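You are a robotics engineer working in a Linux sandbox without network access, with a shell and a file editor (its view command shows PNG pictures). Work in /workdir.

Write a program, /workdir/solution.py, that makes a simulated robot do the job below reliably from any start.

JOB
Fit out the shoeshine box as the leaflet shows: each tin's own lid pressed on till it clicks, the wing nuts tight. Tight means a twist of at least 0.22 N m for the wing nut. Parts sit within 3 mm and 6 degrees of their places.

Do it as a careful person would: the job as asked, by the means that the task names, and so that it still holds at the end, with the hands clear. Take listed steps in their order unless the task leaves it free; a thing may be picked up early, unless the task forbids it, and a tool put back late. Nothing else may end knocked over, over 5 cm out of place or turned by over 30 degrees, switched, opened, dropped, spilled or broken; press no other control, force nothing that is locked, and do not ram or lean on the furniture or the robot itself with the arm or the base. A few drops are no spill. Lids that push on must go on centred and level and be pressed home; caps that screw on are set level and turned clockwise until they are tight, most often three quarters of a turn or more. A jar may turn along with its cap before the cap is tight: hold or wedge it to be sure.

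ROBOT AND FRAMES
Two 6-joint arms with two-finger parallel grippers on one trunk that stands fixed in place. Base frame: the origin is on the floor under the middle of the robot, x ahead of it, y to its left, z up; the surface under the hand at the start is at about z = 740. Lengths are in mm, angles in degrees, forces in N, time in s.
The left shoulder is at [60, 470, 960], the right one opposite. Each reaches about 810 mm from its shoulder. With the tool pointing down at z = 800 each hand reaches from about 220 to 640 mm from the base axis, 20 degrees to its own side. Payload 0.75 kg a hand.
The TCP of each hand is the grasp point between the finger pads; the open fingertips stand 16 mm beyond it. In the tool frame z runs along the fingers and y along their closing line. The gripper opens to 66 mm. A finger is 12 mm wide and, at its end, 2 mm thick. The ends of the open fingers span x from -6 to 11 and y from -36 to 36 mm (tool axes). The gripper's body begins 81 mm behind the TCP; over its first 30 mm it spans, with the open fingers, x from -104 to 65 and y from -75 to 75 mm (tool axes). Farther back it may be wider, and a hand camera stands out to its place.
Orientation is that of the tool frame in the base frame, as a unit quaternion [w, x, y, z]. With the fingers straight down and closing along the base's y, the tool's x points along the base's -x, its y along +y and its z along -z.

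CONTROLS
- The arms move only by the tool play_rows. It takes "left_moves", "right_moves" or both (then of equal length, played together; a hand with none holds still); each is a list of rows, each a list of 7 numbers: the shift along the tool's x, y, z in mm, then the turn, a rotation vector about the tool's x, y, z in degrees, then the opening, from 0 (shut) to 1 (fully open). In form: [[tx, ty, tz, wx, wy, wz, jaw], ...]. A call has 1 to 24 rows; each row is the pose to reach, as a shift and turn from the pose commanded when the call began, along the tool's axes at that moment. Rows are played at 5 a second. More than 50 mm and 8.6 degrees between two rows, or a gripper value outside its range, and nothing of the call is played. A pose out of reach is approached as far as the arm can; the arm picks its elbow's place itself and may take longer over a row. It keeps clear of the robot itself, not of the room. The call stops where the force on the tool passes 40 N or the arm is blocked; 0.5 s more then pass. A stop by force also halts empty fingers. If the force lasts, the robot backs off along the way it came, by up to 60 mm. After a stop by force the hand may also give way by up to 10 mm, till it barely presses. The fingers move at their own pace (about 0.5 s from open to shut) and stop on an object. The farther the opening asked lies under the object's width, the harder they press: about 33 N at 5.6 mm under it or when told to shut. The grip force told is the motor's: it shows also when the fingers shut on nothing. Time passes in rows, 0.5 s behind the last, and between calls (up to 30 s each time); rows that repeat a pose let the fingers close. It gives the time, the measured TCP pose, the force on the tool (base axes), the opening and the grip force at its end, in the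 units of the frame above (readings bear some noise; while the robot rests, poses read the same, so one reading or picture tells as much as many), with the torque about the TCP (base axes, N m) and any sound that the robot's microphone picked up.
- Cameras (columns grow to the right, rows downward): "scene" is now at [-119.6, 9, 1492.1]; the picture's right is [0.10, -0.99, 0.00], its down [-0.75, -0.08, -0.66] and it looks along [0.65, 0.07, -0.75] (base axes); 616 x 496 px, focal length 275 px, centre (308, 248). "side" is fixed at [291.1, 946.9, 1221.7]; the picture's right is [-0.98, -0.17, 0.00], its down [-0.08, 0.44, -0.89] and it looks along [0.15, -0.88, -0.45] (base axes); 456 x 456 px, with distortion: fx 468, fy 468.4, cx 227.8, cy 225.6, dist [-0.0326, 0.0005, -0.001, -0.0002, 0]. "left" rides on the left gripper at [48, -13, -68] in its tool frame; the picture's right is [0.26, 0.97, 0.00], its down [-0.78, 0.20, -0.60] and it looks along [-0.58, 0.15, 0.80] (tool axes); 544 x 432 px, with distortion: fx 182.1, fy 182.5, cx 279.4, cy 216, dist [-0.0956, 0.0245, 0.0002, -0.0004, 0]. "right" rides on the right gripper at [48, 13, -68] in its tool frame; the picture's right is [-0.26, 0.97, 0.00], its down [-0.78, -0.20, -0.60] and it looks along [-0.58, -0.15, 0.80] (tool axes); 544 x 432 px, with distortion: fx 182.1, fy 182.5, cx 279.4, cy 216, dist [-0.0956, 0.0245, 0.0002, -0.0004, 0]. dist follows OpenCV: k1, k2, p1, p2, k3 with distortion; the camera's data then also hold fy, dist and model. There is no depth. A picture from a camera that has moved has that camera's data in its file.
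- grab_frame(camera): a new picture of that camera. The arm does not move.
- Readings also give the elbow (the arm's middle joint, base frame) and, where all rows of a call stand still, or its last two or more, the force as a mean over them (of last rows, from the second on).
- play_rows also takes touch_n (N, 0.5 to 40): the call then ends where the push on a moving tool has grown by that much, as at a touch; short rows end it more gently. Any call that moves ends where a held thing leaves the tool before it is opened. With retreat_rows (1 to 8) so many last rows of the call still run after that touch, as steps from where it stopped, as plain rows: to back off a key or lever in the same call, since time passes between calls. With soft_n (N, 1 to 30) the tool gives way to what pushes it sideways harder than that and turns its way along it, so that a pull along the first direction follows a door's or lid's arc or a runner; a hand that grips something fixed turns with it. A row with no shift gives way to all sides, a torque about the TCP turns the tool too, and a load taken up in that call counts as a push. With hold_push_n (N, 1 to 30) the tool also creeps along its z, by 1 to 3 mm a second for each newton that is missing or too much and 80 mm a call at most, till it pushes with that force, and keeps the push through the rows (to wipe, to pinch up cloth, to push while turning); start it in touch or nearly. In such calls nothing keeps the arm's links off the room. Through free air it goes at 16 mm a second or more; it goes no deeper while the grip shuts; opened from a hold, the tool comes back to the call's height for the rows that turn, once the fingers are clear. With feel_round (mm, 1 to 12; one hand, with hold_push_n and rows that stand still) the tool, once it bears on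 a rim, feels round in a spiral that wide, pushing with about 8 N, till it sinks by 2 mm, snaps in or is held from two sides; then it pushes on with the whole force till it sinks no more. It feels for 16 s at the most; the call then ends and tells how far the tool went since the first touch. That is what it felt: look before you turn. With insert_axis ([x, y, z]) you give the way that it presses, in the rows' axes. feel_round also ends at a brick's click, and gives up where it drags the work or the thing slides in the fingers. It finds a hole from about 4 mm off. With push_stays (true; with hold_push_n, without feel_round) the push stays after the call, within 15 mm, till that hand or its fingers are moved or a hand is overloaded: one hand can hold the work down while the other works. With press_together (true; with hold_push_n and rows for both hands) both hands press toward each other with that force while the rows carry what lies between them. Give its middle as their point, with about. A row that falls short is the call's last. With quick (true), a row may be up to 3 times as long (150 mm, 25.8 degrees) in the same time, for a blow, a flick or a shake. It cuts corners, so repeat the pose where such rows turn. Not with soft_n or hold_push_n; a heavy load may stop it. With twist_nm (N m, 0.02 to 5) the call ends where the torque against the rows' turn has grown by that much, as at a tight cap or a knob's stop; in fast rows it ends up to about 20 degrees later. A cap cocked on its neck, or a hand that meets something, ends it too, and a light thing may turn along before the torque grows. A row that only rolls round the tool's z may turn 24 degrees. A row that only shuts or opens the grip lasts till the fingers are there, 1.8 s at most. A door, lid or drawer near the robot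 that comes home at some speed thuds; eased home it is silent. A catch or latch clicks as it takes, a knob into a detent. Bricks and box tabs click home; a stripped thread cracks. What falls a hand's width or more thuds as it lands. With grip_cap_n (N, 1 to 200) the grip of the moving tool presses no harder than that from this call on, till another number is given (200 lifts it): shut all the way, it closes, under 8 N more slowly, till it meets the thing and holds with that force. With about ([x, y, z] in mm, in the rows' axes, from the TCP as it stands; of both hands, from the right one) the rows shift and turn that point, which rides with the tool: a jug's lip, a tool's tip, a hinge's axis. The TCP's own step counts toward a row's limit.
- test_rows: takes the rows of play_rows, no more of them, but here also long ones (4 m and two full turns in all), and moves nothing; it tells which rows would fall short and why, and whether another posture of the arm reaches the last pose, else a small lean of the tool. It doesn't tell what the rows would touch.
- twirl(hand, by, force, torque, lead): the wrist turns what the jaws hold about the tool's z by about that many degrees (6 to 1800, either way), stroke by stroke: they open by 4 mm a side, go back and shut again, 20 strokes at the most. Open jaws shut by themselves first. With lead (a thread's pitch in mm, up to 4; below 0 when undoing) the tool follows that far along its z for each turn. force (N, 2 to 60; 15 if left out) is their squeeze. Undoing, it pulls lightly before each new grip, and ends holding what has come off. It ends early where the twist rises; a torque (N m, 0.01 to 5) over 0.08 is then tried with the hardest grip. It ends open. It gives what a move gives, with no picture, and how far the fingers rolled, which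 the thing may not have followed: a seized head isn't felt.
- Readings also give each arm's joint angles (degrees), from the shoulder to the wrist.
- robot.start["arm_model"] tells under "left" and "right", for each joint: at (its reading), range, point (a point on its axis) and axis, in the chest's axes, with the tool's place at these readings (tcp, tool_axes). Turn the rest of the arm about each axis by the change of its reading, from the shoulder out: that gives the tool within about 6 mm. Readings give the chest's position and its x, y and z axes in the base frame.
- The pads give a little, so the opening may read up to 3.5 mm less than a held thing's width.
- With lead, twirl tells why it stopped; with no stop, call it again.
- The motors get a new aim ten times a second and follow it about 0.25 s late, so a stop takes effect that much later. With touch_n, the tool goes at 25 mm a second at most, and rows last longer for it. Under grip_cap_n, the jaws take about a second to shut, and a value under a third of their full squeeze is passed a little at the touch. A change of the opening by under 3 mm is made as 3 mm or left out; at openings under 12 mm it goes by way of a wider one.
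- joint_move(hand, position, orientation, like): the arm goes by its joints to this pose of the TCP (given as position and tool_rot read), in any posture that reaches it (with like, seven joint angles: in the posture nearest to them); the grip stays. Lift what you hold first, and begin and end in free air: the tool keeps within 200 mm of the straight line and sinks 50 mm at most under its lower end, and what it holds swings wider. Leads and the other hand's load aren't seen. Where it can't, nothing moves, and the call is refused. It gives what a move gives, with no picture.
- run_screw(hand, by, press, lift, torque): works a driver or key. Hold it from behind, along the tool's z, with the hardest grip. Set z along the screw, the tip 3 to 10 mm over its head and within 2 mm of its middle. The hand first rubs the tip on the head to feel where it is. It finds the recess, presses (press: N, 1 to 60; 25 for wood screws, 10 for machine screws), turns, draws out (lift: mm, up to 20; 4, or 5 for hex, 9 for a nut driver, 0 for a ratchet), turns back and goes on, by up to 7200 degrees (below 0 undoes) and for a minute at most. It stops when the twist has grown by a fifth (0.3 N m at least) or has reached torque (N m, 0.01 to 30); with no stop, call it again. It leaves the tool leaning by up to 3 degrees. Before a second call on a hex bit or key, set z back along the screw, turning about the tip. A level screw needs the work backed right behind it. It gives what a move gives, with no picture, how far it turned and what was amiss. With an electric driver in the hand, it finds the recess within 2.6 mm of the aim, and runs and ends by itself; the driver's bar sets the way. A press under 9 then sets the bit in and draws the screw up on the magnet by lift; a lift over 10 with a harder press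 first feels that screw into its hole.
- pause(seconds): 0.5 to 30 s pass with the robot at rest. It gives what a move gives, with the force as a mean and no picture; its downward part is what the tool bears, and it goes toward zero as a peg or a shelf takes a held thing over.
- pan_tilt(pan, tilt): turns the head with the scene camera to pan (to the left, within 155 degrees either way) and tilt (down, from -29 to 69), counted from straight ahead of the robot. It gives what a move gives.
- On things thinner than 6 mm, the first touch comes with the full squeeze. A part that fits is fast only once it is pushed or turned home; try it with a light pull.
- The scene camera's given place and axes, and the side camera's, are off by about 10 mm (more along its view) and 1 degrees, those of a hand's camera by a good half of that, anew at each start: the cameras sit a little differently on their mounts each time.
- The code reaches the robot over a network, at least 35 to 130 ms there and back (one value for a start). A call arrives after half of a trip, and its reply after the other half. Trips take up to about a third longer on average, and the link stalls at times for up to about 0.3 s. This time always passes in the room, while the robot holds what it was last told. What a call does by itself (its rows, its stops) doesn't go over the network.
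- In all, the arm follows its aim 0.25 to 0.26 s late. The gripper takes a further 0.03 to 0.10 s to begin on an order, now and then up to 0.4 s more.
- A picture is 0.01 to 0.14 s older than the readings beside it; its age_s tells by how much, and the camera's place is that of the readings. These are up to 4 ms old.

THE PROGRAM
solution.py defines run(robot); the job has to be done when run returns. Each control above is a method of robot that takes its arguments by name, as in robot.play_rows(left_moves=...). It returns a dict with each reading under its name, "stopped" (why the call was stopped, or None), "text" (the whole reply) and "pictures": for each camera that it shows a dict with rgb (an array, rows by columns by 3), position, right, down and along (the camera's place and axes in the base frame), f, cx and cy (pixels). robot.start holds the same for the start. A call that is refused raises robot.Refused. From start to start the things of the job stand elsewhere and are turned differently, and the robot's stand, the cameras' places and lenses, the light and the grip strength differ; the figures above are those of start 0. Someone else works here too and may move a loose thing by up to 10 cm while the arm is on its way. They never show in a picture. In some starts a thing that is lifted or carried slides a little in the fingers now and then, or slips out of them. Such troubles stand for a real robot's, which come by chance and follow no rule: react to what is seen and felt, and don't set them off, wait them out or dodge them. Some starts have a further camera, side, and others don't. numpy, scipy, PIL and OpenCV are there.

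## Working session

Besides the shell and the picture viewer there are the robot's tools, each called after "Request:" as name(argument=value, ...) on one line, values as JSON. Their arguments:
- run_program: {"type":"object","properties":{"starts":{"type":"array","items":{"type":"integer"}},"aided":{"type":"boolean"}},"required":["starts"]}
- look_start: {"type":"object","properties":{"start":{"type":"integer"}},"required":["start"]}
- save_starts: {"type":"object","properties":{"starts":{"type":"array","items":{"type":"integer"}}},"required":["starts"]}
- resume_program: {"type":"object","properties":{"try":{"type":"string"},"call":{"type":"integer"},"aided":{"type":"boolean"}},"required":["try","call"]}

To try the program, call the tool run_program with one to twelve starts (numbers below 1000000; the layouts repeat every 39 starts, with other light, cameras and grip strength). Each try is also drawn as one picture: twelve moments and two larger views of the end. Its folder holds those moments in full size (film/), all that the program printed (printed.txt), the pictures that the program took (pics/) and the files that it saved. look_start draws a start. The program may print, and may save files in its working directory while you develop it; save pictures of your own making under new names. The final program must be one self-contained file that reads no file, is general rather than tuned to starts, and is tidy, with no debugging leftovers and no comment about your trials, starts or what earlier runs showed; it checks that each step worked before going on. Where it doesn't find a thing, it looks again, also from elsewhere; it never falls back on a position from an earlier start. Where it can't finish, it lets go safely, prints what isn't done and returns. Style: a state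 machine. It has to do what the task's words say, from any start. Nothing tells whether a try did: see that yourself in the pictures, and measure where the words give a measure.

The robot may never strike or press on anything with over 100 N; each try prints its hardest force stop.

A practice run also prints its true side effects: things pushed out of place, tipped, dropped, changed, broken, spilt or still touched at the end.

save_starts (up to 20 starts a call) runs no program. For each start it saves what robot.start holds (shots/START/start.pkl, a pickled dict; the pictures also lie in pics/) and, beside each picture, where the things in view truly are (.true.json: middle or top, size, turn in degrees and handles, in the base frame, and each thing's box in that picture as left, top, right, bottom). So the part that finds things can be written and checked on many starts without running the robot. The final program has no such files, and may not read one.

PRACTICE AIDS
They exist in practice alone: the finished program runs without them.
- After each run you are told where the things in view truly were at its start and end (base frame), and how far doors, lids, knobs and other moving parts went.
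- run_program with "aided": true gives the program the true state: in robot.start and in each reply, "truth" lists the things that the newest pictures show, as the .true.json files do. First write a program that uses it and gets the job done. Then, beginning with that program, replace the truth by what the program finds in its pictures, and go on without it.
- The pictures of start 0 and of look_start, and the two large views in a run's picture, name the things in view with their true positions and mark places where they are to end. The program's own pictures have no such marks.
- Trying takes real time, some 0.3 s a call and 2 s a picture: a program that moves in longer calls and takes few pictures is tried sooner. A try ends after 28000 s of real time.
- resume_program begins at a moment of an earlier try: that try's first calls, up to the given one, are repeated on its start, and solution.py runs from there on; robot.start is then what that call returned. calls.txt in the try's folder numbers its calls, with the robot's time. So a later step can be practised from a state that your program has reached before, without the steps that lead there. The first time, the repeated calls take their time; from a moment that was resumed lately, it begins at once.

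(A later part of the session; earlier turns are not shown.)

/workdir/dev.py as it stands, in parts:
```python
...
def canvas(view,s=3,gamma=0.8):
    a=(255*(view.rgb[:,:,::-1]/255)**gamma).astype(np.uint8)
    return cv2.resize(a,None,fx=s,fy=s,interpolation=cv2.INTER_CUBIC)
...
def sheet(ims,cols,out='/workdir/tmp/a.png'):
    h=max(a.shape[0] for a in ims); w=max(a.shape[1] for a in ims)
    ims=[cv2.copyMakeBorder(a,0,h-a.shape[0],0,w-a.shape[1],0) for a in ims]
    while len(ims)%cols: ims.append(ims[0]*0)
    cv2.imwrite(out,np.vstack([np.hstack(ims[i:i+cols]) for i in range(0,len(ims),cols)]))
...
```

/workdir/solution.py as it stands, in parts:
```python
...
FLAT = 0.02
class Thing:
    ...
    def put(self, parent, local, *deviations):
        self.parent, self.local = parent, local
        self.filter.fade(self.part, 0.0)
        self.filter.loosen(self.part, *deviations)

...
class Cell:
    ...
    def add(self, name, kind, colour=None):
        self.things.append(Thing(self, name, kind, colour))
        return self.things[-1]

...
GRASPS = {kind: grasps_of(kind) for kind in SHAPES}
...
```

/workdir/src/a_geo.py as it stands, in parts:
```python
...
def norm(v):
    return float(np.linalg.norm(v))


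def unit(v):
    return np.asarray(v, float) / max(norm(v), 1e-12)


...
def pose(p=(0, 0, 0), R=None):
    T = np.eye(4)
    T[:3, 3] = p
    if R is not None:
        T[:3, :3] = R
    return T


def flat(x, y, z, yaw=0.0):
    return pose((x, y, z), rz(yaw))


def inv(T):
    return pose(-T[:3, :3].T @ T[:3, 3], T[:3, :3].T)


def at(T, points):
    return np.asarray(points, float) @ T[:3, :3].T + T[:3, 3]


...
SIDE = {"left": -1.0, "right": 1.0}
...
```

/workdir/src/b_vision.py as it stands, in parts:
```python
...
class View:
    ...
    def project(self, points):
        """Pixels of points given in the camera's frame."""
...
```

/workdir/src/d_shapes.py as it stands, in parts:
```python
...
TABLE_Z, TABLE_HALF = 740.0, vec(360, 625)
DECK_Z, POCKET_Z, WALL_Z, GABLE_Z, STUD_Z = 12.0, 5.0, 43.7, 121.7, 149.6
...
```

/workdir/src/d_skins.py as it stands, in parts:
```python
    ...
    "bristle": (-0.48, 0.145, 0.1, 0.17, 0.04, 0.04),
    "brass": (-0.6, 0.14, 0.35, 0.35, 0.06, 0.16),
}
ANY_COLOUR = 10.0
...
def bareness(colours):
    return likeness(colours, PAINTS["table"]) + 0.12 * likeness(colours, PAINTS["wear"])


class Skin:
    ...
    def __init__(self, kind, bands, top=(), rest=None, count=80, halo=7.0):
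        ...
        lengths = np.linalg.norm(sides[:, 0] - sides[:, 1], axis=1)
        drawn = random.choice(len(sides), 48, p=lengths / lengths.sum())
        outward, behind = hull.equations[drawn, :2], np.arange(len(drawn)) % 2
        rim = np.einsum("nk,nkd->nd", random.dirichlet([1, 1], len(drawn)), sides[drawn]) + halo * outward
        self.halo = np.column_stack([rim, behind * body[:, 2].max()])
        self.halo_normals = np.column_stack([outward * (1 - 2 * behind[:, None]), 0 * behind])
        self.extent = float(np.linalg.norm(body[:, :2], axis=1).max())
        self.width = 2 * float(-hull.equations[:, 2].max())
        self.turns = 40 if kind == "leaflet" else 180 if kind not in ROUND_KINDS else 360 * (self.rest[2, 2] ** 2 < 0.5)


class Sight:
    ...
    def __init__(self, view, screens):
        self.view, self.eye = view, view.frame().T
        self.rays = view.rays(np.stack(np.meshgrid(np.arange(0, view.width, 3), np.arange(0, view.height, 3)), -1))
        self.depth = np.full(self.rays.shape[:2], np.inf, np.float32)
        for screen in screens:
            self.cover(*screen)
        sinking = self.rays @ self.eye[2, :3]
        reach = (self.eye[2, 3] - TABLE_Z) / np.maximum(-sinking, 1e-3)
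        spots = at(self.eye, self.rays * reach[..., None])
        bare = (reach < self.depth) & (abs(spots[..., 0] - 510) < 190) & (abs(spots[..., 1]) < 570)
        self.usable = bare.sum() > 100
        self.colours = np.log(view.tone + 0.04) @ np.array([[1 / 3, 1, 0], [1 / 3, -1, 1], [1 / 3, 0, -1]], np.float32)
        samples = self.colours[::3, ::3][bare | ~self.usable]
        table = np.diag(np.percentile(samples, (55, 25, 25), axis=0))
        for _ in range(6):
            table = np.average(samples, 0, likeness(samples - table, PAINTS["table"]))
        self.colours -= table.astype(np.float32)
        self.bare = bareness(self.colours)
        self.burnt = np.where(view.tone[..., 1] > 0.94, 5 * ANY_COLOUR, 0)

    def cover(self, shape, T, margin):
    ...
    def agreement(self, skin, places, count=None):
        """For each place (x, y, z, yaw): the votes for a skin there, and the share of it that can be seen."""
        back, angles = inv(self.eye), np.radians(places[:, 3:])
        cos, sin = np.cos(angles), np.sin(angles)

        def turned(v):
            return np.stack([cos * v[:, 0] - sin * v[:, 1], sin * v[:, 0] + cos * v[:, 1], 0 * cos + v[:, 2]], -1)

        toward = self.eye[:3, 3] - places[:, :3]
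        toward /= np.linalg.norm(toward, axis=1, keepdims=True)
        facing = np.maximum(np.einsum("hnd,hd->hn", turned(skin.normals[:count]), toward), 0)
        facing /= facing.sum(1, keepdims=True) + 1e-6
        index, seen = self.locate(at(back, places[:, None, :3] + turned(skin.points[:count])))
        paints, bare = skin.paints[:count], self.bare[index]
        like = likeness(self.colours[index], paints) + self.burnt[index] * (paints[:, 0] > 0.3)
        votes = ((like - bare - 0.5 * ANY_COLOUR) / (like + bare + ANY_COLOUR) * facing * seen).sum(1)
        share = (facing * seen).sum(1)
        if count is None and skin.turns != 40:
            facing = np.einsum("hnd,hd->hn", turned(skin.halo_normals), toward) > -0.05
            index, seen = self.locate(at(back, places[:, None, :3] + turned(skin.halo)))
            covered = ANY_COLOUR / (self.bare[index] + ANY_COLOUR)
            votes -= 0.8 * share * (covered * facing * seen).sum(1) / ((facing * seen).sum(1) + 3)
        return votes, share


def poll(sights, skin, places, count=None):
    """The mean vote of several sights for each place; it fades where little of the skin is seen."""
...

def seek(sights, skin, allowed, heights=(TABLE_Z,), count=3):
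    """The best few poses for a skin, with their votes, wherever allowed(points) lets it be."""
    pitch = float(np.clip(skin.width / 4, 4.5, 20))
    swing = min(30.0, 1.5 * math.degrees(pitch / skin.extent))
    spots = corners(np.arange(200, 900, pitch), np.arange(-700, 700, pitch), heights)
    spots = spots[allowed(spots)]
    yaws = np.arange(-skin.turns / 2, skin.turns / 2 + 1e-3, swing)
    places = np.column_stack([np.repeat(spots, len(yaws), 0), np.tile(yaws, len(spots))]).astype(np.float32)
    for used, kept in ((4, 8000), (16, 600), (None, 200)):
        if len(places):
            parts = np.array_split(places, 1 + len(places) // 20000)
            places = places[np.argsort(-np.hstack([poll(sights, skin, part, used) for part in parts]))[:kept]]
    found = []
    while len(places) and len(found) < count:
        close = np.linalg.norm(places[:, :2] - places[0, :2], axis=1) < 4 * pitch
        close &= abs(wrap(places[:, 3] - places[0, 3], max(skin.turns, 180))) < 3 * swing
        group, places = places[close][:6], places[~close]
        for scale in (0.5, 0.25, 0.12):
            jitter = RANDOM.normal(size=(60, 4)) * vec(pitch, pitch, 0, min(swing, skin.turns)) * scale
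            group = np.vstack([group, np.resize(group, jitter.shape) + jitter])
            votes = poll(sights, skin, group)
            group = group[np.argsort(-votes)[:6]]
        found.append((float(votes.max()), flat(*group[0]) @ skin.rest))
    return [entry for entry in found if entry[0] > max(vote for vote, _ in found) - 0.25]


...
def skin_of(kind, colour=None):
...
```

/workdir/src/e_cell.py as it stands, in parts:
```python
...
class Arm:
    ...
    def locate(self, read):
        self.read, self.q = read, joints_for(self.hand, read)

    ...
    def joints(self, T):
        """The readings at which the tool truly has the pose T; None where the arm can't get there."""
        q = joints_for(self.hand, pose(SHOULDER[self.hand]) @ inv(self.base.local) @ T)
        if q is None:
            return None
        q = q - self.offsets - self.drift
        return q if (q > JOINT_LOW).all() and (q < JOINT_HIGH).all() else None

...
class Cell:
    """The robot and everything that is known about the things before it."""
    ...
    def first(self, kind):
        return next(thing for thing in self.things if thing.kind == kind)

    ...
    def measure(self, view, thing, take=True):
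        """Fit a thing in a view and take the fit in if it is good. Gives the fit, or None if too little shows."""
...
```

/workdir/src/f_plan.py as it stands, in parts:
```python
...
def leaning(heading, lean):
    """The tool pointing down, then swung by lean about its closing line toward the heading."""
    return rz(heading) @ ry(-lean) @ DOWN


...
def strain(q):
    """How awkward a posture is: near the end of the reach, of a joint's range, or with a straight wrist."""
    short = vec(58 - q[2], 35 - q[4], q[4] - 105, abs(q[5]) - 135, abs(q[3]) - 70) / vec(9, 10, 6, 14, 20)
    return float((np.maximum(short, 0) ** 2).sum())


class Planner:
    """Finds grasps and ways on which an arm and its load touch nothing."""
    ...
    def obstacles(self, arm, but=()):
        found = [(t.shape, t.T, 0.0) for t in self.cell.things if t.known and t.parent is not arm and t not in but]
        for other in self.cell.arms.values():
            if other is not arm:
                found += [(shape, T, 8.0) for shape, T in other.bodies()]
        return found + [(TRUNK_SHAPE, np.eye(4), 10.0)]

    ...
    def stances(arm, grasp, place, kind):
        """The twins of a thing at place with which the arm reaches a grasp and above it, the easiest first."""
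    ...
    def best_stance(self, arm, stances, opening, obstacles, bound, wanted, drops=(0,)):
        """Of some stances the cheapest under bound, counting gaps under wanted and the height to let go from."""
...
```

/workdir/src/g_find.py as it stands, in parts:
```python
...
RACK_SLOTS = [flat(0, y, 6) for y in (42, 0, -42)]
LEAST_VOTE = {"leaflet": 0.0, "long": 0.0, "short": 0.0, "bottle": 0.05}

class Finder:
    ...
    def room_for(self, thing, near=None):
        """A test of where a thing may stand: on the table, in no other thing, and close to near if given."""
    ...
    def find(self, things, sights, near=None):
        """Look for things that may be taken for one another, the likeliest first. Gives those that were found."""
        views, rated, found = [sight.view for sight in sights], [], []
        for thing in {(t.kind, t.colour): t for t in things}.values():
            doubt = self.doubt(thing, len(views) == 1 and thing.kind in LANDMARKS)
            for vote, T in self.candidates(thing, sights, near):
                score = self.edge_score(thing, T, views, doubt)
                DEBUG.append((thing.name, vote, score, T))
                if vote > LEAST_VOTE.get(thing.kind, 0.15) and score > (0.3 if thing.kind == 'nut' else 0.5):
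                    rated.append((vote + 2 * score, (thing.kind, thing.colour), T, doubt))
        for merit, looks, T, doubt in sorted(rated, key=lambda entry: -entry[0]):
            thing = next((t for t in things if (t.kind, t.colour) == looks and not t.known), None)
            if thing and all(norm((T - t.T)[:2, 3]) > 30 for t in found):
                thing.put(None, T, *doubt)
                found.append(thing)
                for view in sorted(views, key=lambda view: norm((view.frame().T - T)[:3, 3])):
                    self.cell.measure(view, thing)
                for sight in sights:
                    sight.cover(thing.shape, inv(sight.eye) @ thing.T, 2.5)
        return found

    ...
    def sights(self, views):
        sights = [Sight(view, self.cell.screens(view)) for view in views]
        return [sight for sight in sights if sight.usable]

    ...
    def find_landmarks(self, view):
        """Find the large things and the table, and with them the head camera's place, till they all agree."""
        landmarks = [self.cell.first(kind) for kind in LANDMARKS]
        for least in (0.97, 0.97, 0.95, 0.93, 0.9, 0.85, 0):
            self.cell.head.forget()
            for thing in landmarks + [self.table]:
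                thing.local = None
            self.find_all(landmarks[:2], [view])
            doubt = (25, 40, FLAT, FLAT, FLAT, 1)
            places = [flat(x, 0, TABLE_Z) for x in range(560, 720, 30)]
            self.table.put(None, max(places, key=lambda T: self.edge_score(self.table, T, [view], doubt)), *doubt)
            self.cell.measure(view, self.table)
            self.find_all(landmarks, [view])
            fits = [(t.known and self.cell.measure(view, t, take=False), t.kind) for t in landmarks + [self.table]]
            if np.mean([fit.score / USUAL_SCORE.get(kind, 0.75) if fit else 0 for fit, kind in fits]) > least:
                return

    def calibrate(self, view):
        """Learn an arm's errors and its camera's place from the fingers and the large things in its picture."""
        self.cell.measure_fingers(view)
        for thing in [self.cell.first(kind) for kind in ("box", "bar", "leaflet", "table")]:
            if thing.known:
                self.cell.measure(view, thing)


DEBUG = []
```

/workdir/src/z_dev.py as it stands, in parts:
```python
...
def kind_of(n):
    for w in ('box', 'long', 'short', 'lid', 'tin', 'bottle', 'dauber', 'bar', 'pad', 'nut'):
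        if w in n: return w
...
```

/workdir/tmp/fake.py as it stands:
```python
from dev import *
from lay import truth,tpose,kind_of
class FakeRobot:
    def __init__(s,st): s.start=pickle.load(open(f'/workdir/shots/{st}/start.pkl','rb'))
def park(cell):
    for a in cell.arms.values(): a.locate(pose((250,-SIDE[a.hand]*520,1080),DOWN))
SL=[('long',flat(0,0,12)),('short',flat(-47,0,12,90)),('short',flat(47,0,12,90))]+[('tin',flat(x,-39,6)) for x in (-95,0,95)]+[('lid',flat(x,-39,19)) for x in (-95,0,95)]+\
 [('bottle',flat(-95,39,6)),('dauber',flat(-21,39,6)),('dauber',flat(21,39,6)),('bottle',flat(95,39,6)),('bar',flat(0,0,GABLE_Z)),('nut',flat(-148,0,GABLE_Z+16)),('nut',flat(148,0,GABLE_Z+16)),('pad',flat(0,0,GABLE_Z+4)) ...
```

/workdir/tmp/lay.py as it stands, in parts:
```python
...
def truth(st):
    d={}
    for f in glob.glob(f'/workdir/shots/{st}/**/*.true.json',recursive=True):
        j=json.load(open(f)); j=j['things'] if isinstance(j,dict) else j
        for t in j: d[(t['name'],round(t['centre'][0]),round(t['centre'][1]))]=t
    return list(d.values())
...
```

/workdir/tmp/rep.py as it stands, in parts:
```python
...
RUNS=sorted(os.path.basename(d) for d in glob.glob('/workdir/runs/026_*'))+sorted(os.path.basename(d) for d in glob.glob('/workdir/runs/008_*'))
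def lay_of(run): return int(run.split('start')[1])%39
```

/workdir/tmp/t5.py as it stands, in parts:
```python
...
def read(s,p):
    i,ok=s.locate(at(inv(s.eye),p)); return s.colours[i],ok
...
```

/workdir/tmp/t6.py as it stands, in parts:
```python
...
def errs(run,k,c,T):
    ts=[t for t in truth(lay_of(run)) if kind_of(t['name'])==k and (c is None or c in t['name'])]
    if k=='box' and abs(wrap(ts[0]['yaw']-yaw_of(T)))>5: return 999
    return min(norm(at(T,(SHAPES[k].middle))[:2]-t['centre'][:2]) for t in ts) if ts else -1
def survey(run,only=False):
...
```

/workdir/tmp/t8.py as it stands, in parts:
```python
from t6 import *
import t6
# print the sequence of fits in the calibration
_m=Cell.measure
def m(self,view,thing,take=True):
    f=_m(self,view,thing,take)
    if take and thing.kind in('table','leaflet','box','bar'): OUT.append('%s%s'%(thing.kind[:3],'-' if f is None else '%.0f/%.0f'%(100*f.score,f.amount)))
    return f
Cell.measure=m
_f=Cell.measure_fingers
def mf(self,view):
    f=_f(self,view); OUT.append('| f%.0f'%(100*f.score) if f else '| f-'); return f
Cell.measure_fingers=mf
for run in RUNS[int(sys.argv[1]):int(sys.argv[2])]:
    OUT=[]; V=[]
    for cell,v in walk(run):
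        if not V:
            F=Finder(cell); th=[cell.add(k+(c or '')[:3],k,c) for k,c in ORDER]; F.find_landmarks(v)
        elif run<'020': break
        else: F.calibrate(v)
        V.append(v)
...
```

```bash
cd /workdir && python3 - <<'E'
p='src/g_find.py'; s=open(p).read()
s=s.replace('(0.97, 0.97, 0.95, 0.93, 0.9, 0.85, 0)','(0.9, 0.9, 0.87, 0.84, 0.8, 0.7, 0)').replace('if np.mean([fit.score / USUAL_SCORE.get(kind, 0.75) if fit else 0 for fit, kind in fits]) > least','if min(fit.score / USUAL_SCORE.get(kind, 0.75) if fit else 0 for fit, kind in fits) >= least')
s=s.replace("doubt = (25, 40, FLAT, FLAT, FLAT, 1)","doubt = (14, 35, FLAT, FLAT, FLAT, 1)").replace("range(560, 720, 30)","range(550, 720, 20)")
s=s.replace('''        for thing in [self.cell.first(kind) for kind in ("box", "bar", "leaflet", "table")]:
            if thing.known:
                self.cell.measure(view, thing)
''','''        things = [t for t in map(self.cell.first, ("box", "bar", "table", "leaflet")) if t.known]
        for _ in range(2):
            things = [t for t in things if (fit := self.cell.measure(view, t)) and not fit.good]
''')
open(p,'w').write(s)
E
python3 --version; ( ./py tmp/t8.py 9 10; ./py tmp/t8.py 19 20; ./py tmp/t6.py 0 5) > tmp/o1 &  ./py tmp/t6.py 5 12 > tmp/o2; wait; cat tmp/o1 tmp/o2
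```

```text
Python 3.13.15
start96 box78/233 bar97/83 tab84/173 lea73/65 | f88 box52/152 bar40/90 tab89/44 lea89/26 box71/202 bar94/42 | f86 box74/225 bar- tab84/33 lea86/49 | f87 box78/396 bar94/30 tab68/23 lea75/46 | f89 box75/222 bar78/141 tab77/38 lea87/14 | f87 box85/188 bar84/58 tab90/59 lea65/6 | f88 box83/327 bar- tab82/36 lea84/26 | f89 box78/470 bar96/44 tab89/29 lea67/35 | f90 box85/468 bar83/146 tab90/45 lea80/22 13.726118155644043
start47 box82/205 bar97/78 tab79/89 lea77/63 box82/205 bar97/78 tab80/92 lea76/63 box82/205 bar97/78 tab79/89 lea76/63 16.822907118723453
026_start100 22 15s leaflet 32/74,39/73 box 44/76,44/76 bar 62/86,52/86 pad 69/80 rest 78/86,61/70 rack 60/62 long 44/83 short 34/84 short 39/80 bottleblu 35/67 bottlered 52/72 tinbla 70/70 lidbla 71/80 tinbro 65/74 lidbro 70/72 tinneu 76/64 lidneu 41/56,19/22 dauber 80/73 dauber 63/72 nut 47/77 nut 42/69
026_start101 23 16s leaflet 32/71,35/70 box 53/74,35/74 bar 61/86,51/86 pad 40/80,20/67 rest 71/90,59/74 rack 56/65 long 30/84 short 40/83 short 32/85 bottleblu 29/66 bottlered 41/71 tinbla 76/72 lidbla 74/71 tinbro 74/75 lidbro 61/72 tinneu -4/63,-28/67,-5/63,-19/52 MISSING lidneu 23/64,9/54 dauber 70/83 dauber 65/81 nut 40/81,17/55 nut 24/55
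026_start103 25 17s leaflet 32/74,32/74 box 48/75,35/75 bar 61/86,53/86 pad 38/82,21/67 rest 67/83 rack 63/65 long 56/83 short 38/84 short 41/79 bottleblu 49/67 bottlered 51/73 tinbla 67/72 lidbla 62/72 tinbro 68/73 lidbro 35/70 tinneu 82/68 lidneu 76/63 dauber 80/76 dauber 66/79 nut 47/83,31/44 nut 41/78,31/44
026_start81 3 16s leaflet 33/71,33/71 box 44/81,28/81 bar 65/87,49/87 pad 66/77 rest 82/90,74/78 rack 62/65 long 61/84 short 56/84 short 37/87 bottleblu 53/70 bottlered 32/73 tinbla 54/71 lidbla 56/62,7/61,4/35 MISSING tinbro 71/74 lidbro 55/65 tinneu 83/67 lidneu 74/63 dauber 74/82 dauber 65/83 nut 39/76,39/44 nut 47/65,39/44
026_start84 6 16s leaflet 36/74,36/74 box 49/80,27/40 bar 61/88,52/88 pad 52/81 rest 82/86 rack 66/64,49/31 long 47/82 short 56/74 short 34/78 bottleblu 51/67 bottlered 29/69 tinbla 72/71 lidbla 61/69 tinbro 72/67 lidbro 58/68 tinneu 78/63 lidneu 62/67 dauber 74/69 dauber 65/72 nut 42/73,32/38 nut 34/43,32/38
026_start89 11 20s leaflet 29/75,34/75 box 48/77,33/54 bar 63/87,49/87 pad 52/83,32/56 rest 78/84,62/71 rack 64/64 long 48/82 short 46/82 short 43/84 bottleblu 45/69 bottlered 40/72 tinbla 53/72 lidbla 45/71 tinbro 72/76 lidbro 58/70 tinneu 82/65 lidneu 83/69 dauber 79/75 dauber 74/73 nut 50/75,32/50 nut 50/61,32/50
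026_start90 12 17s leaflet 28/71,29/54 box 50/71,28/40 bar 61/86,58/86 pad 38/85 rest 59/85,41/65 rack 70/61 long 61/82 short 51/78 short 43/82 bottleblu 32/66 bottlered 49/71 tinbla 60/64 lidbla 39/72,37/46 tinbro 52/70 lidbro 14/63,18/59,13/64 MISSING tinneu 80/64 lidneu 79/66,56/51 dauber 76/74 dauber 64/73 nut 48/80 nut 55/63
026_start91 13 16s leaflet 27/73,29/72 box 40/77,28/62 bar 64/86,52/86 pad 66/79 rest 75/89,74/76 rack 60/61 long 42/82 short 29/83 short 34/78 bottleblu 19/70(16) bottlered 43/72(16) tinbla 79/66 lidbla 46/70 tinbro 74/71 lidbro 63/68 tinneu 81/71 lidneu 72/66(16) dauber 78/80 dauber 70/76 nut 47/77,34/60 nut 57/71,34/60
026_start93 15 16s leaflet 33/67,35/67 box 53/76,53/70 bar 64/86,54/86 pad 67/84 rest 76/86 rack 66/65 long 40/83 short 44/80 short 32/82 bottleblu 45/71 bottlered 41/71 tinbla 76/72 lidbla 55/69 tinbro 70/77 lidbro 39/67 tinneu 85/73 lidneu 78/68 dauber 70/81 dauber 64/79 nut 40/75 nut 56/46
026_start96 18 18s leaflet 29/68,31/69 box 42/74,27/74 bar 61/88,51/88 pad 28/69,10/59 rest 78/88,60/71 rack 64/60,43/36 long 57/81 short 52/77 short 34/79 bottleblu 38/66 bottlered 43/69 tinbla 72/66 lidbla 62/69 tinbro 66/69 lidbro 41/60 tinneu 84/62 lidneu 73/64 dauber 72/74 dauber 74/73 nut 55/72 nut 45/74
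026_start98 20 16s leaflet 31/73,34/73 box 50/77,33/77 bar 52/87,54/87 pad 55/87,30/78 rest 79/88,57/65 rack 67/63 long 50/82 short 50/81 short 38/81 bottleblu 33/66 bottlered 50/69 tinbla 69/65 lidbla 32/68,32/38 tinbro 71/68 lidbro 70/66 tinneu 84/60 lidneu 74/61 dauber 60/77 dauber 70/71 nut 50/73 nut 34/74
026_start99 21 16s leaflet 40/72,40/72 box 47/73,32/45 bar 64/87,50/87 pad 56/81 rest 84/86,68/72 rack 64/60 long 58/77 short 62/77 short 36/78 bottleblu 45/68 bottlered 39/74 tinbla 63/68 lidbla 55/72 tinbro 66/75 lidbro 68/70,49/48 tinneu 82/64 lidneu 82/69 dauber 81/79 dauber 74/75 nut 48/71,35/43 nut 38/65,35/43
```

```bash
cd /workdir && cat > tmp/t10.py <<'E'
from t6 import *
ims=[]
for run,k,c in (('026_start101','tin','neutral'),('026_start81','lid','black'),('026_start90','lid','brown'),('026_start100','lid','neutral')):
    DEBUG.clear(); cell,F,V,th=survey(run); t=[t for t in th if (t.kind,t.colour)==(k,c)][0]
    tr=[x for x in truth(lay_of(run)) if kind_of(x['name'])==k and c in x['name']][0]
    T=min([e[3] for e in DEBUG if e[0][:3] in('tin','lid')],key=lambda T:norm(T[:2,3]-tr['centre'][:2])); print(run,T[:2,3],tr['centre']); t.local=None
    print([(e[0],round(e[1],2),round(e[2],2)) for e in DEBUG if norm(e[3][:2,3]-T[:2,3])<30])
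    sk=skin_of(k,c); row=[]
    for s in F.sights(V):
        v,sh=s.agreement(sk,np.r_[T[:3,3],0][None])
        if sh[0]>0.05:
            idx,seen=s.locate(at(inv(s.eye)@T,sk.points)); col=s.colours[idx][seen&(sk.normals[:,2]>.9)]
            print('  ',v,sh,np.median(col,0),col.std(0),np.median(s.view.rgb[idx][seen&(sk.normals[:,2]>.9)],0))
            p=s.view.project(at(inv(s.eye)@T,(0,0,8))); r=int(55*s.view.focal[0]/norm(s.eye[:3,3]-T[:3,3]))
            im=cv2.getRectSubPix(canvas(s.view,1,1),(2*r,2*r),tuple(map(float,p))); row.append(cv2.resize(im,(200,200),interpolation=cv2.INTER_CUBIC))
    ims+=(row+[row[0]*0]*6)[:6]
sheet(ims,6)
E
./py tmp/t10.py
```

```text
026_start101 [304.52 375.96] [302.0, 374.0, 751.0]
[('tinneu', -0.05, 0.62), ('lidneu', 0.09, 0.54), ('tinneu', -0.05, 0.63)]
   [0.34] [1.] [0.33 0.07 0.11] [0.13 0.02 0.03] [254.  254.  223.5]
   [-0.94] [1.] [ 0.29  0.   -0.  ] [0.13 0.01 0.02] [255.  254.5 254. ]
026_start81 [299.89 587.97] [312.0, 597.0, 745.0]
[('lidbla', 0.07, 0.59)]
   [0.52] [1.] [-0.47  0.04  0.  ] [0.41 0.02 0.02] [51.  51.5 49. ]
   [-0.42] [1.] [ 0.19  0.03 -0.  ] [0.56 0.01 0.02] [149.5 145.5 141. ]
026_start90 [371.67 235.65] [370.0, 234.0, 745.0]
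[('lidbro', 0.13, 0.64), ('lidbro', 0.13, 0.64)]
   [0.7] [1.] [-0.21  0.35  0.26] [0.17 0.09 0.09] [155.5 112.   78. ]
   [0.03] [1.] [0.02 0.25 0.08] [0.25 0.07 0.06] [179.  137.  118.5]
   [0.23] [0.41] [-0.55  0.43  0.32] [0.23 0.1  0.09] [131.  80.  51.]
   [-0.55] [0.99] [0.46 0.14 0.01] [0.08 0.03 0.01] [196. 165. 150.]
026_start100 [281.3  356.77] [287.0, 360.0, 745.0]
[('lidneu', 0.41, 0.56)]
   [0.91] [1.] [0.46 0.05 0.14] [0.15 0.01 0.04] [239. 234. 189.]
   [0.02] [0.9] [ 0.39 -0.   -0.08] [0.08 0.01 0.03] [255.  255.  254.5]
```

View /workdir/tmp/a.png

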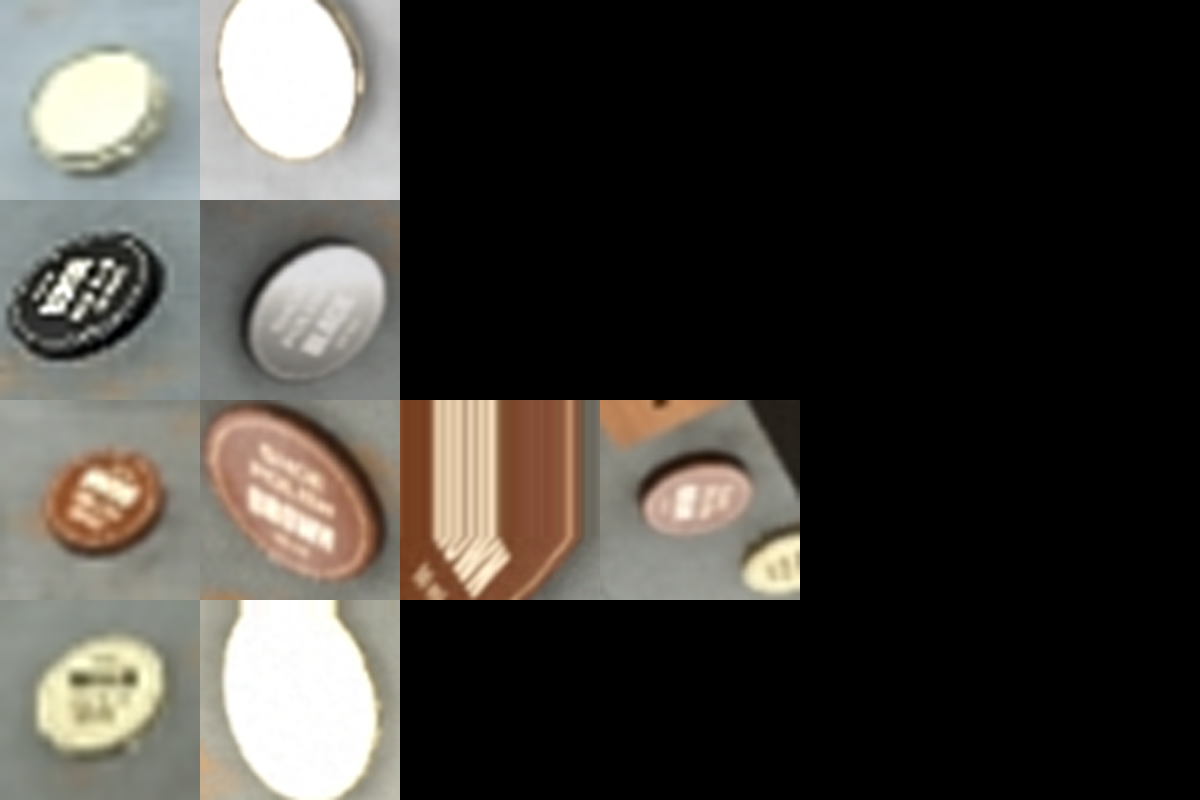

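```bash
cd /workdir && python3 - <<'E'
p='src/d_skins.py'; s=open(p).read()
s=s.replace('''        self.bare = bareness(self.colours)
        self.burnt = np.where(view.tone[..., 1] > 0.94, 5 * ANY_COLOUR, 0)
''','''        self.burnt = np.where(view.tone[..., 1] > 0.95, 5 * ANY_COLOUR, 0)
        self.bare = np.minimum(bareness(self.colours), np.where(self.burnt, ANY_COLOUR, np.inf))
''')
s=s.replace('''        share = (facing * seen).sum(1)
''','''        share = (facing * seen).sum(1)
        if skin.glossy:
            votes = np.maximum(votes, 0.25 * votes)
''')
s=s.replace('''        self.turns = 40''','''        self.glossy = kind in ("tin", "lid")
        self.turns = 40''')
open(p,'w').write(s)
p='src/g_find.py'; s=open(p).read()
s=s.replace('"bottle": 0.05}','"bottle": 0.1, "tin": 0.08, "lid": 0.08}')
s=s.replace("(0.3 if thing.kind == 'nut' else 0.5)","(0.42 if thing.kind == 'nut' else 0.52)")
open(p,'w').write(s)
E
cat > tmp/t11.py <<'E'
from t6 import *
C=[]
for run in RUNS[int(sys.argv[1]):int(sys.argv[2])]:
    DEBUG.clear(); cell,F,V,th=survey(run)
    bad=[(t.name,errs(run,t.kind,t.colour,t.T) if t.known else None) for t in th]
    low=min([(max(e[1] for e in DEBUG if e[0]==t.name and norm(e[3][:2,3]-t.T[:2,3])<20),t.name) for t in th if t.known and t.kind in('tin','lid')])
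    print(run,lay_of(run),[b for b in bad if b[1] is None or b[1]>22],low,[t.T[:2,3].round() for t in th if t.kind=='nut' and t.known],flush=True)
    for t in th:
        if t.kind=='nut' and t.known:
            T=t.T; t.local=None; sk=skin_of('nut')
            for s in F.sights(V):
                idx,seen=s.locate(at(inv(s.eye)@T,sk.points)); f=((sk.normals@T[:3,:3].T)@unit(s.eye[:3,3]-T[:3,3])>.3)&seen
                if f.sum()>10: C.append(np.r_[norm(s.eye[:3,3]-T[:3,3]),np.median(s.colours[idx][f],0),s.colours[idx][f].std(0)])
            t.local=T
C=np.array(C); print(np.percentile(C,(10,50,90),0))
E
./py tmp/t11.py 0 6 > tmp/o1 &  ./py tmp/t11.py 6 12 > tmp/o2; wait; cat tmp/o1 tmp/o2
```

```text
026_start100 22 [] (0.6519671329495214, 'tinbro') [array([377., -51.]), array([ 268., -395.])]
026_start101 23 [] (0.5137215876377831, 'tinneu') [array([384., -26.]), array([ 304., -264.])]
026_start103 25 [] (0.42129389062345896, 'lidbro') [array([ 362., -293.]), array([ 332., -237.])]
026_start81 3 [] (0.20766457945970707, 'lidbla') [array([ 266., -137.]), array([ 287., -188.])]
026_start84 6 [] (0.5695104289413125, 'lidbro') [array([ 288., -283.]), array([ 357., -367.])]
026_start89 11 [] (0.5059705679518118, 'lidbla') [array([388., -32.]), array([ 296., -247.])]
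[[314.89  -0.66   0.11   0.27   0.23   0.04   0.13]
 [367.85  -0.43   0.15   0.4    0.36   0.06   0.18]
 [918.72  -0.15   0.19   0.57   0.5    0.07   0.25]]
026_start90 12 [('lidbla', None)] (0.23742930525858363, 'lidbro') [array([ 367., -303.]), array([ 285., -239.])]
026_start91 13 [] (0.4564534666361646, 'lidbla') [array([438., -66.]), array([ 682., -268.])]
026_start93 15 [] (0.4142682141950572, 'lidbro') [array([428.,  76.]), array([ 327., -303.])]
026_start96 18 [] (0.4328109352810532, 'lidbro') [array([306., -73.]), array([304.,  15.])]
026_start98 20 [] (0.32508588662820953, 'lidbla') [array([291.,  24.]), array([295., -98.])]
026_start99 21 [] (0.545281874099207, 'lidbla') [array([429., -55.]), array([ 681., -206.])]
[[313.13  -0.76   0.09   0.2    0.18   0.04   0.11]
 [427.97  -0.41   0.15   0.42   0.28   0.05   0.18]
 [939.24  -0.09   0.19   0.54   0.44   0.06   0.24]]
```

```bash
cd /workdir && cat > tmp/t12.py <<'E'
from t6 import *
run='026_start90'
DEBUG.clear(); cell,F,V,th=survey(run)
for e in DEBUG:
    if e[0][:3] in('tin','lid'): print(e[0],'%.2f %.2f'%e[1:3],e[3][:2,3])
for t in truth(lay_of(run)):
    if kind_of(t['name']) in('tin','lid'): print(t['name'],t['centre'])
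print([(t.name,t.T[:2,3]) for t in th if t.known and t.kind in('tin','lid')])
E
./py tmp/t12.py
```

```text
tinbla 0.62 0.64 [474.81 235.56]
lidbla 0.59 0.60 [479.3  237.05]
lidbla 0.35 0.46 [733.12  69.61]
tinbro 0.54 0.70 [525.39 405.43]
lidbro 0.24 0.65 [370.55 235.25]
lidbro 0.27 0.59 [531.6  410.27]
tinneu 0.80 0.64 [588.04 235.48]
lidneu 0.79 0.66 [347.45 327.31]
lidneu 0.55 0.59 [596.4  242.77]
lidbla 0.40 0.46 [698.4   92.97]
lidbla 0.17 0.20 [ 456.07 -562.19]
small black polish tin [474.0, 236.0, 751.0]
small brown polish tin [524.0, 406.0, 751.0]
small neutral polish tin [586.0, 236.0, 751.0]
black tin lid [352.0, 422.0, 745.0]
brown tin lid [370.0, 234.0, 745.0]
neutral tin lid [347.0, 326.0, 745.0]
[('tinbla', array([475.57, 236.63])), ('tinbro', array([526.4 , 406.55])), ('lidbro', array([370.91, 235.45])), ('tinneu', array([585.21, 239.55])), ('lidneu', array([348.65, 327.27]))]
```

```bash
cd /workdir && cat >> tmp/t12.py <<'E'
sk=skin_of('lid','black'); P=np.array([[352,422,740,0.]]); t=[t for t in th if t.name=='lidbla'][0]
S=F.sights(V)
print(F.room_for(t)(P[:,:3]),[poll(S,sk,P,c) for c in (4,16,None)])
for s in S: print(s.agreement(sk,P),s.agreement(sk,P,4),s.agreement(sk,P,16))
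print(sk.points[:16],sk.normals[:16])
E
./py tmp/t12.py | tail -44
```

```text
brown tin lid [370.0, 234.0, 745.0]
neutral tin lid [347.0, 326.0, 745.0]
[('tinbla', array([475.57, 236.63])), ('tinbro', array([526.4 , 406.55])), ('lidbro', array([370.91, 235.45])), ('tinneu', array([585.21, 239.55])), ('lidneu', array([348.65, 327.27]))]
[ True] [array([0.4]), array([0.35]), array([0.33])]
(array([0.61]), array([1.])) (array([0.97]), array([1.])) (array([0.72]), array([1.]))
(array([0.39]), array([1.])) (array([0.36]), array([1.])) (array([0.4]), array([1.]))
(array([0.]), array([0.])) (array([0.]), array([0.])) (array([0.]), array([0.]))
(array([0.]), array([0.])) (array([0.]), array([0.])) (array([0.]), array([0.]))
(array([0.]), array([0.])) (array([0.]), array([0.])) (array([0.]), array([0.]))
(array([0.]), array([0.])) (array([0.]), array([0.])) (array([0.]), array([0.]))
(array([0.]), array([0.])) (array([0.]), array([0.])) (array([0.]), array([0.]))
(array([0.]), array([0.])) (array([0.]), array([0.])) (array([0.]), array([0.]))
(array([-0.02]), array([0.52])) (array([-0.07]), array([0.75])) (array([-0.06]), array([0.62]))
[[ 11.63 -20.5   10.  ]
 [ 13.57  21.56  10.  ]
 [  7.28  19.66  10.  ]
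 [-21.68  -9.49  10.  ]
 [-14.13   4.02  10.  ]
 [ -9.96  19.03  10.  ]
 [-14.74  -0.24  10.  ]
 [  9.68 -13.67  10.  ]
 [ 12.2   16.34  10.  ]
 [ 16.03 -10.31  10.  ]
 [-20.1    0.    10.  ]
 [-13.32 -14.49  10.  ]
 [  7.62  23.6   10.  ]
 [ 12.47   9.79  10.  ]
 [ 25.97  -6.32  10.  ]
 [ 18.94 -14.91  10.  ]] [[0. 0. 1.]
 [0. 0. 1.]
 [0. 0. 1.]
 [0. 0. 1.]
 [0. 0. 1.]
 [0. 0. 1.]
 [0. 0. 1.]
 [0. 0. 1.]
 [0. 0. 1.]
 [0. 0. 1.]
 [0. 0. 1.]
 [0. 0. 1.]
 [0. 0. 1.]
 [0. 0. 1.]
 [0. 0. 1.]
 [0. 0. 1.]]
```

```bash
cd /workdir && python3 - <<'E'
p='src/d_skins.py'; s=open(p).read()
s=s.replace('''def seek(sights, skin, allowed, heights=(TABLE_Z,), count=3):''','''def leading(places, votes, count):
    """The places with the most votes, but only a part of them from any one patch of the table."""
    places = places[np.argsort(-votes)]
    patches = places[:, :2] // 70 @ (1, 100)
    order = np.argsort(patches, kind="stable")
    rank = np.empty(len(places))
    rank[order] = np.arange(len(places)) - np.searchsorted(patches[order], patches[order])
    return places[rank < count / 15][:count]


def seek(sights, skin, allowed, heights=(TABLE_Z,), count=5):''')
s=s.replace('''            places = places[np.argsort(-np.hstack([poll(sights, skin, part, used) for part in parts]))[:kept]]''','''            places = leading(places, np.hstack([poll(sights, skin, part, used) for part in parts]), kept)''')
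s=s.replace("((4, 8000), (16, 600), (None, 200))","((4, 8000), (16, 900), (None, 300))").replace("- 0.25]","- 0.3]")
s=s.replace('"brass": (-0.6, 0.14, 0.35, 0.35, 0.06, 0.16)','"brass": (-0.45, 0.15, 0.42, 0.4, 0.06, 0.2)')
open(p,'w').write(s)
E
./py tmp/t11.py 0 6 > tmp/o1 &  ./py tmp/t11.py 6 12 > tmp/o2; wait; grep start tmp/o1 tmp/o2
```

```text
tmp/o1:026_start100 22 [] (0.6505080441182828, 'tinbro') [array([377., -52.]), array([ 269., -395.])]
tmp/o1:026_start101 23 [] (0.5353414161489621, 'tinneu') [array([384., -26.]), array([ 304., -263.])]
tmp/o1:026_start103 25 [] (0.4231975266898251, 'lidbro') [array([ 333., -237.]), array([ 362., -292.])]
tmp/o1:026_start81 3 [] (0.19455306348407572, 'lidbla') [array([ 268., -137.]), array([ 289., -189.])]
tmp/o1:026_start84 6 [] (0.5759514007035962, 'lidbro') [array([ 287., -283.]), array([ 356., -367.])]
tmp/o1:026_start89 11 [] (0.509915526901729, 'lidbla') [array([385., -31.]), array([ 297., -247.])]
tmp/o2:026_start90 12 [] (0.23888671779009457, 'lidbro') [array([ 368., -303.]), array([ 286., -239.])]
tmp/o2:026_start91 13 [] (0.4623149956047557, 'lidbla') [array([443., -67.]), array([ 687., -269.])]
tmp/o2:026_start93 15 [] (0.400932909309626, 'lidbro') [array([ 369., -102.]), array([432.,  72.])]
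tmp/o2:026_start96 18 [] (0.4309426573059574, 'lidbro') [array([306., -74.]), array([304.,  15.])]
tmp/o2:026_start98 20 [] (0.33525457054932334, 'lidbla') [array([290.,  24.]), array([294., -98.])]
tmp/o2:026_start99 21 [] (0.5567110136519353, 'lidbla') [array([434., -54.]), array([ 686., -206.])]
```

```bash
cd /workdir
cat > tmp/m1.py <<'E'
from fake import *
cell=Cell(FakeRobot(0)); park(cell); P=Planner(cell); box=cell.add('box','box')
SL=[('long',flat(0,0,12)),('short',flat(-47,0,12,90)),('short',flat(47,0,12,90))]+[('tin',flat(x,-39,5)) for x in (-95,0,95)]+[('lid',flat(x,-39,19)) for x in (-95,0,95)]+\
 [('bottle',flat(-95,39,5)),('dauber',flat(-21,39,5)),('dauber',flat(21,39,5)),('bottle',flat(95,39,5)),('bar',flat(0,0,GABLE_Z)),('pad',flat(0,0,GABLE_Z+4))]
th=[cell.add(k,k) for k,_ in SL]
def place(arm,k,goal):
    ob=P.obstacles(arm); bound=25; best=None
    drops={'tin':range(0,19,2),'lid':range(8,19,2)}.get(k,(0,))
    for g in sorted(GRASPS[k],key=lambda g:g.cost):
        if g.cost>bound: break
        s=P.best_stance(arm,P.stances(arm,g,goal,k),g.loose,ob,bound-g.cost,3.0,drops)
        if s: bound=s.cost+g.cost; best=s
    return '--' if best is None else '%.0f'%bound+('d%d'%best.drop if k in('tin','lid') else '')
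for x,y,yaw in eval(sys.argv[1]):
    box.put(None,flat(x,y,740,yaw),np.zeros(6))
    for t in th: t.local=None
    out=[]
    for t,(k,s) in zip(th,SL):
        out.append(k[:2]+' '+'/'.join(place(cell.arms[h],k,box.T@s) for h in (('right',) if k in('long','short') else ('left','right'))))
        t.put(box,s,np.zeros(6))
    n=[]
    for sx in (-148,148):
        c=[]
        for a in cell.arms.values():
            p=at(box.T,(sx,0,137.7+18+25)); q=a.joints(pose(p,leaning(-SIDE[a.hand]*-45,0))); c.append(99 if q is None else strain(q))
        n.append('%.0f'%min(c))
    print((x,y,yaw),' '.join(out),'nut',*n,flush=True)
E
./py tmp/m1.py "[(x,y,-90) for x in (450,480,510) for y in (-50,-10,30,60)]" > tmp/o1 & ./py tmp/m1.py "[(480,y,a) for a in (90,-75,-105,105) for y in (-40,-10,30)]" > tmp/o2; wait; cat tmp/o1 tmp/o2
```

```text
(450, -50, -90) lo 0 sh 1 sh 0 ti 6d8/7d10 ti 7d8/0d0 ti 16d18/6d8 li 1d8/1d8 li 2d8/0d8 li 11d16/1d8 bo 1/3 da 2/1 da 5/0 bo 9/0 ba 3/1 pa 4/1 nut 0 0
(450, -10, -90) lo 1 sh 3 sh 0 ti 6d8/9d10 ti 2d2/1d0 ti 11d14/6d8 li 1d8/4d8 li 0d8/0d8 li 7d10/1d8 bo 0/4 da 1/2 da 3/1 bo 5/0 ba 2/1 pa 2/2 nut 0 0
(450, 30, -90) lo 2 sh -- sh 0 ti 6d8/14d16 ti 0d0/5d2 ti 8d10/6d8 li 1d8/9d16 li 0d8/1d8 li 3d8/1d8 bo 0/6 da 0/3 da 1/2 bo 3/0 ba 1/3 pa 2/3 nut 0 0
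(450, 60, -90) lo 3 sh -- sh 1 ti 6d8/18d18 ti 0d0/8d8 ti 7d8/6d8 li 1d8/13d18 li 0d8/2d8 li 1d8/2d8 bo 0/10 da 0/4 da 1/2 bo 2/1 ba 0/4 pa 1/5 nut 0 1
(480, -50, -90) lo 1 sh 1 sh 0 ti 6d8/8d10 ti 8d10/0d0 ti 21d18/6d8 li 2d8/2d8 li 4d8/0d8 li 14d18/1d8 bo 2/3 da 3/1 da 6/1 bo --/0 ba 5/1 pa 6/2 nut 3 0
(480, -10, -90) lo 2 sh 4 sh 0 ti 6d8/11d12 ti 5d2/2d2 ti 13d14/6d8 li 1d8/6d10 li 1d8/0d8 li 9d16/1d8 bo 1/6 da 2/2 da 4/1 bo 7/0 ba 3/2 pa 4/3 nut 0 0
(480, 30, -90) lo 3 sh -- sh 1 ti 6d8/16d18 ti 1d0/7d8 ti 9d10/6d8 li 1d8/11d16 li 0d8/2d8 li 5d10/1d8 bo 0/9 da 1/4 da 2/2 bo 5/1 ba 2/4 pa 2/5 nut 0 1
(480, 60, -90) lo 7 sh -- sh 2 ti 6d8/22d18 ti 0d0/9d10 ti 7d10/6d8 li 1d8/20d18 li 0d8/5d10 li 2d8/3d8 bo 0/-- da 1/5 da 1/3 bo 3/2 ba 1/6 pa 2/7 nut 0 5
(510, -50, -90) lo 1 sh 2 sh 0 ti 7d8/9d10 ti 9d12/2d0 ti --/6d8 li 5d8/4d8 li 6d10/0d8 li --/1d8 bo 3/5 da 4/2 da 9/1 bo --/0 ba 12/2 pa --/3 nut 99 0
(510, -10, -90) lo 3 sh 6 sh 1 ti 6d8/13d14 ti 7d8/6d8 ti 16d16/6d8 li 1d8/9d16 li 2d8/1d8 li 11d16/1d8 bo 1/7 da 3/3 da 5/2 bo 10/1 ba 5/4 pa 6/5 nut 3 1
(510, 30, -90) lo 8 sh -- sh 2 ti 6d8/20d18 ti 3d2/8d10 ti 11d12/6d8 li 1d8/13d18 li 0d8/4d8 li 6d10/2d8 bo 1/-- da 2/5 da 3/3 bo 6/2 ba 3/7 pa 4/8 nut 0 7
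(510, 60, -90) lo -- sh -- sh 4 ti 6d8/-- ti 1d0/10d12 ti 8d10/9d12 li 1d8/-- li 0d8/7d14 li 4d10/7d14 bo 0/-- da 1/7 da 2/5 bo 4/3 ba 2/-- pa 3/-- nut 0 99
(480, -40, 90) lo 1 sh 0 sh 2 ti --/10d14 ti 15d18/6d6 ti 16d18/16d16 li --/6d16 li 9d16/3d8 li 11d18/10d18 bo 5/0 da 2/0 da 1/0 bo 0/2 ba 5/1 pa 5/2 nut 0 2
(480, -10, 90) lo 2 sh 0 sh 4 ti --/11d16 ti 11d12/9d10 ti 13d16/-- li --/7d14 li 7d14/5d14 li 8d14/18d18 bo 3/0 da 1/0 da 0/1 bo 0/3 ba 3/2 pa 4/3 nut 0 0
(480, 30, 90) lo 3 sh 1 sh -- ti 18d18/15d18 ti 7d8/13d16 ti 10d14/-- li 11d18/10d16 li 4d8/8d16 li 7d14/-- bo 2/0 da 0/1 da 0/2 bo 0/5 ba 2/4 pa 2/5 nut 1 0
(480, -40, -75) lo 2 sh 1 sh 0 ti 6d8/7d10 ti 9d10/0d0 ti --/6d8 li 3d8/1d8 li 5d10/0d8 li --/1d8 bo 1/3 da 2/2 da 9/1 bo --/0 ba 3/3 pa 4/4 nut 0 0
(480, -10, -75) lo 3 sh 2 sh 0 ti 6d8/8d10 ti 7d8/2d2 ti 18d18/6d8 li 1d8/3d8 li 2d8/0d8 li 13d16/1d8 bo 0/5 da 1/3 da 3/2 bo 7/1 ba 2/5 pa 3/5 nut 0 2
(480, 30, -75) lo 10 sh 4 sh 1 ti 6d8/11d14 ti 2d2/5d4 ti 13d14/6d8 li 1d8/7d10 li 0d8/1d8 li 9d14/1d8 bo 0/7 da 1/4 da 2/3 bo 5/2 ba 1/11 pa 2/13 nut 0 99
(480, -40, -105) lo 1 sh 8 sh 0 ti 6d8/12d14 ti 6d6/1d0 ti 12d14/6d8 li 1d8/7d14 li 2d8/0d8 li 8d12/1d8 bo 2/4 da 3/1 da 5/1 bo 8/0 ba --/1 pa --/2 nut 99 0
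(480, -10, -105) lo 1 sh -- sh 0 ti 6d8/15d18 ti 3d2/4d2 ti 9d12/6d8 li 1d8/10d16 li 0d8/1d8 li 5d10/1d8 bo 1/6 da 2/2 da 3/1 bo 6/0 ba 7/2 pa 8/2 nut 6 0
(480, 30, -105) lo 2 sh -- sh 2 ti 6d8/21d18 ti 0d0/8d10 ti 7d8/6d8 li 1d8/-- li 0d8/4d8 li 1d8/2d8 bo 1/10 da 1/3 da 2/2 bo 4/0 ba 4/3 pa 4/3 nut 1 0
(480, -40, 105) lo 2 sh 0 sh 1 ti --/10d14 ti 15d18/5d6 ti 16d16/14d18 li --/7d14 li 10d18/3d8 li 15d18/8d16 bo 6/0 da 2/0 da 1/0 bo 0/1 ba 3/3 pa 4/4 nut 0 0
(480, -10, 105) lo 3 sh 0 sh 2 ti --/11d16 ti 12d16/7d8 ti 13d16/16d16 li --/7d14 li 7d14/5d10 li 9d14/11d18 bo 5/0 da 1/0 da 1/1 bo 0/2 ba 2/5 pa 3/5 nut 2 0
(480, 30, 105) lo 10 sh 1 sh 4 ti --/14d18 ti 7d10/13d14 ti 10d16/-- li --/9d16 li 4d8/8d16 li 6d16/-- bo 3/0 da 1/1 da 0/2 bo 0/3 ba 1/11 pa 2/13 nut 99 0
```

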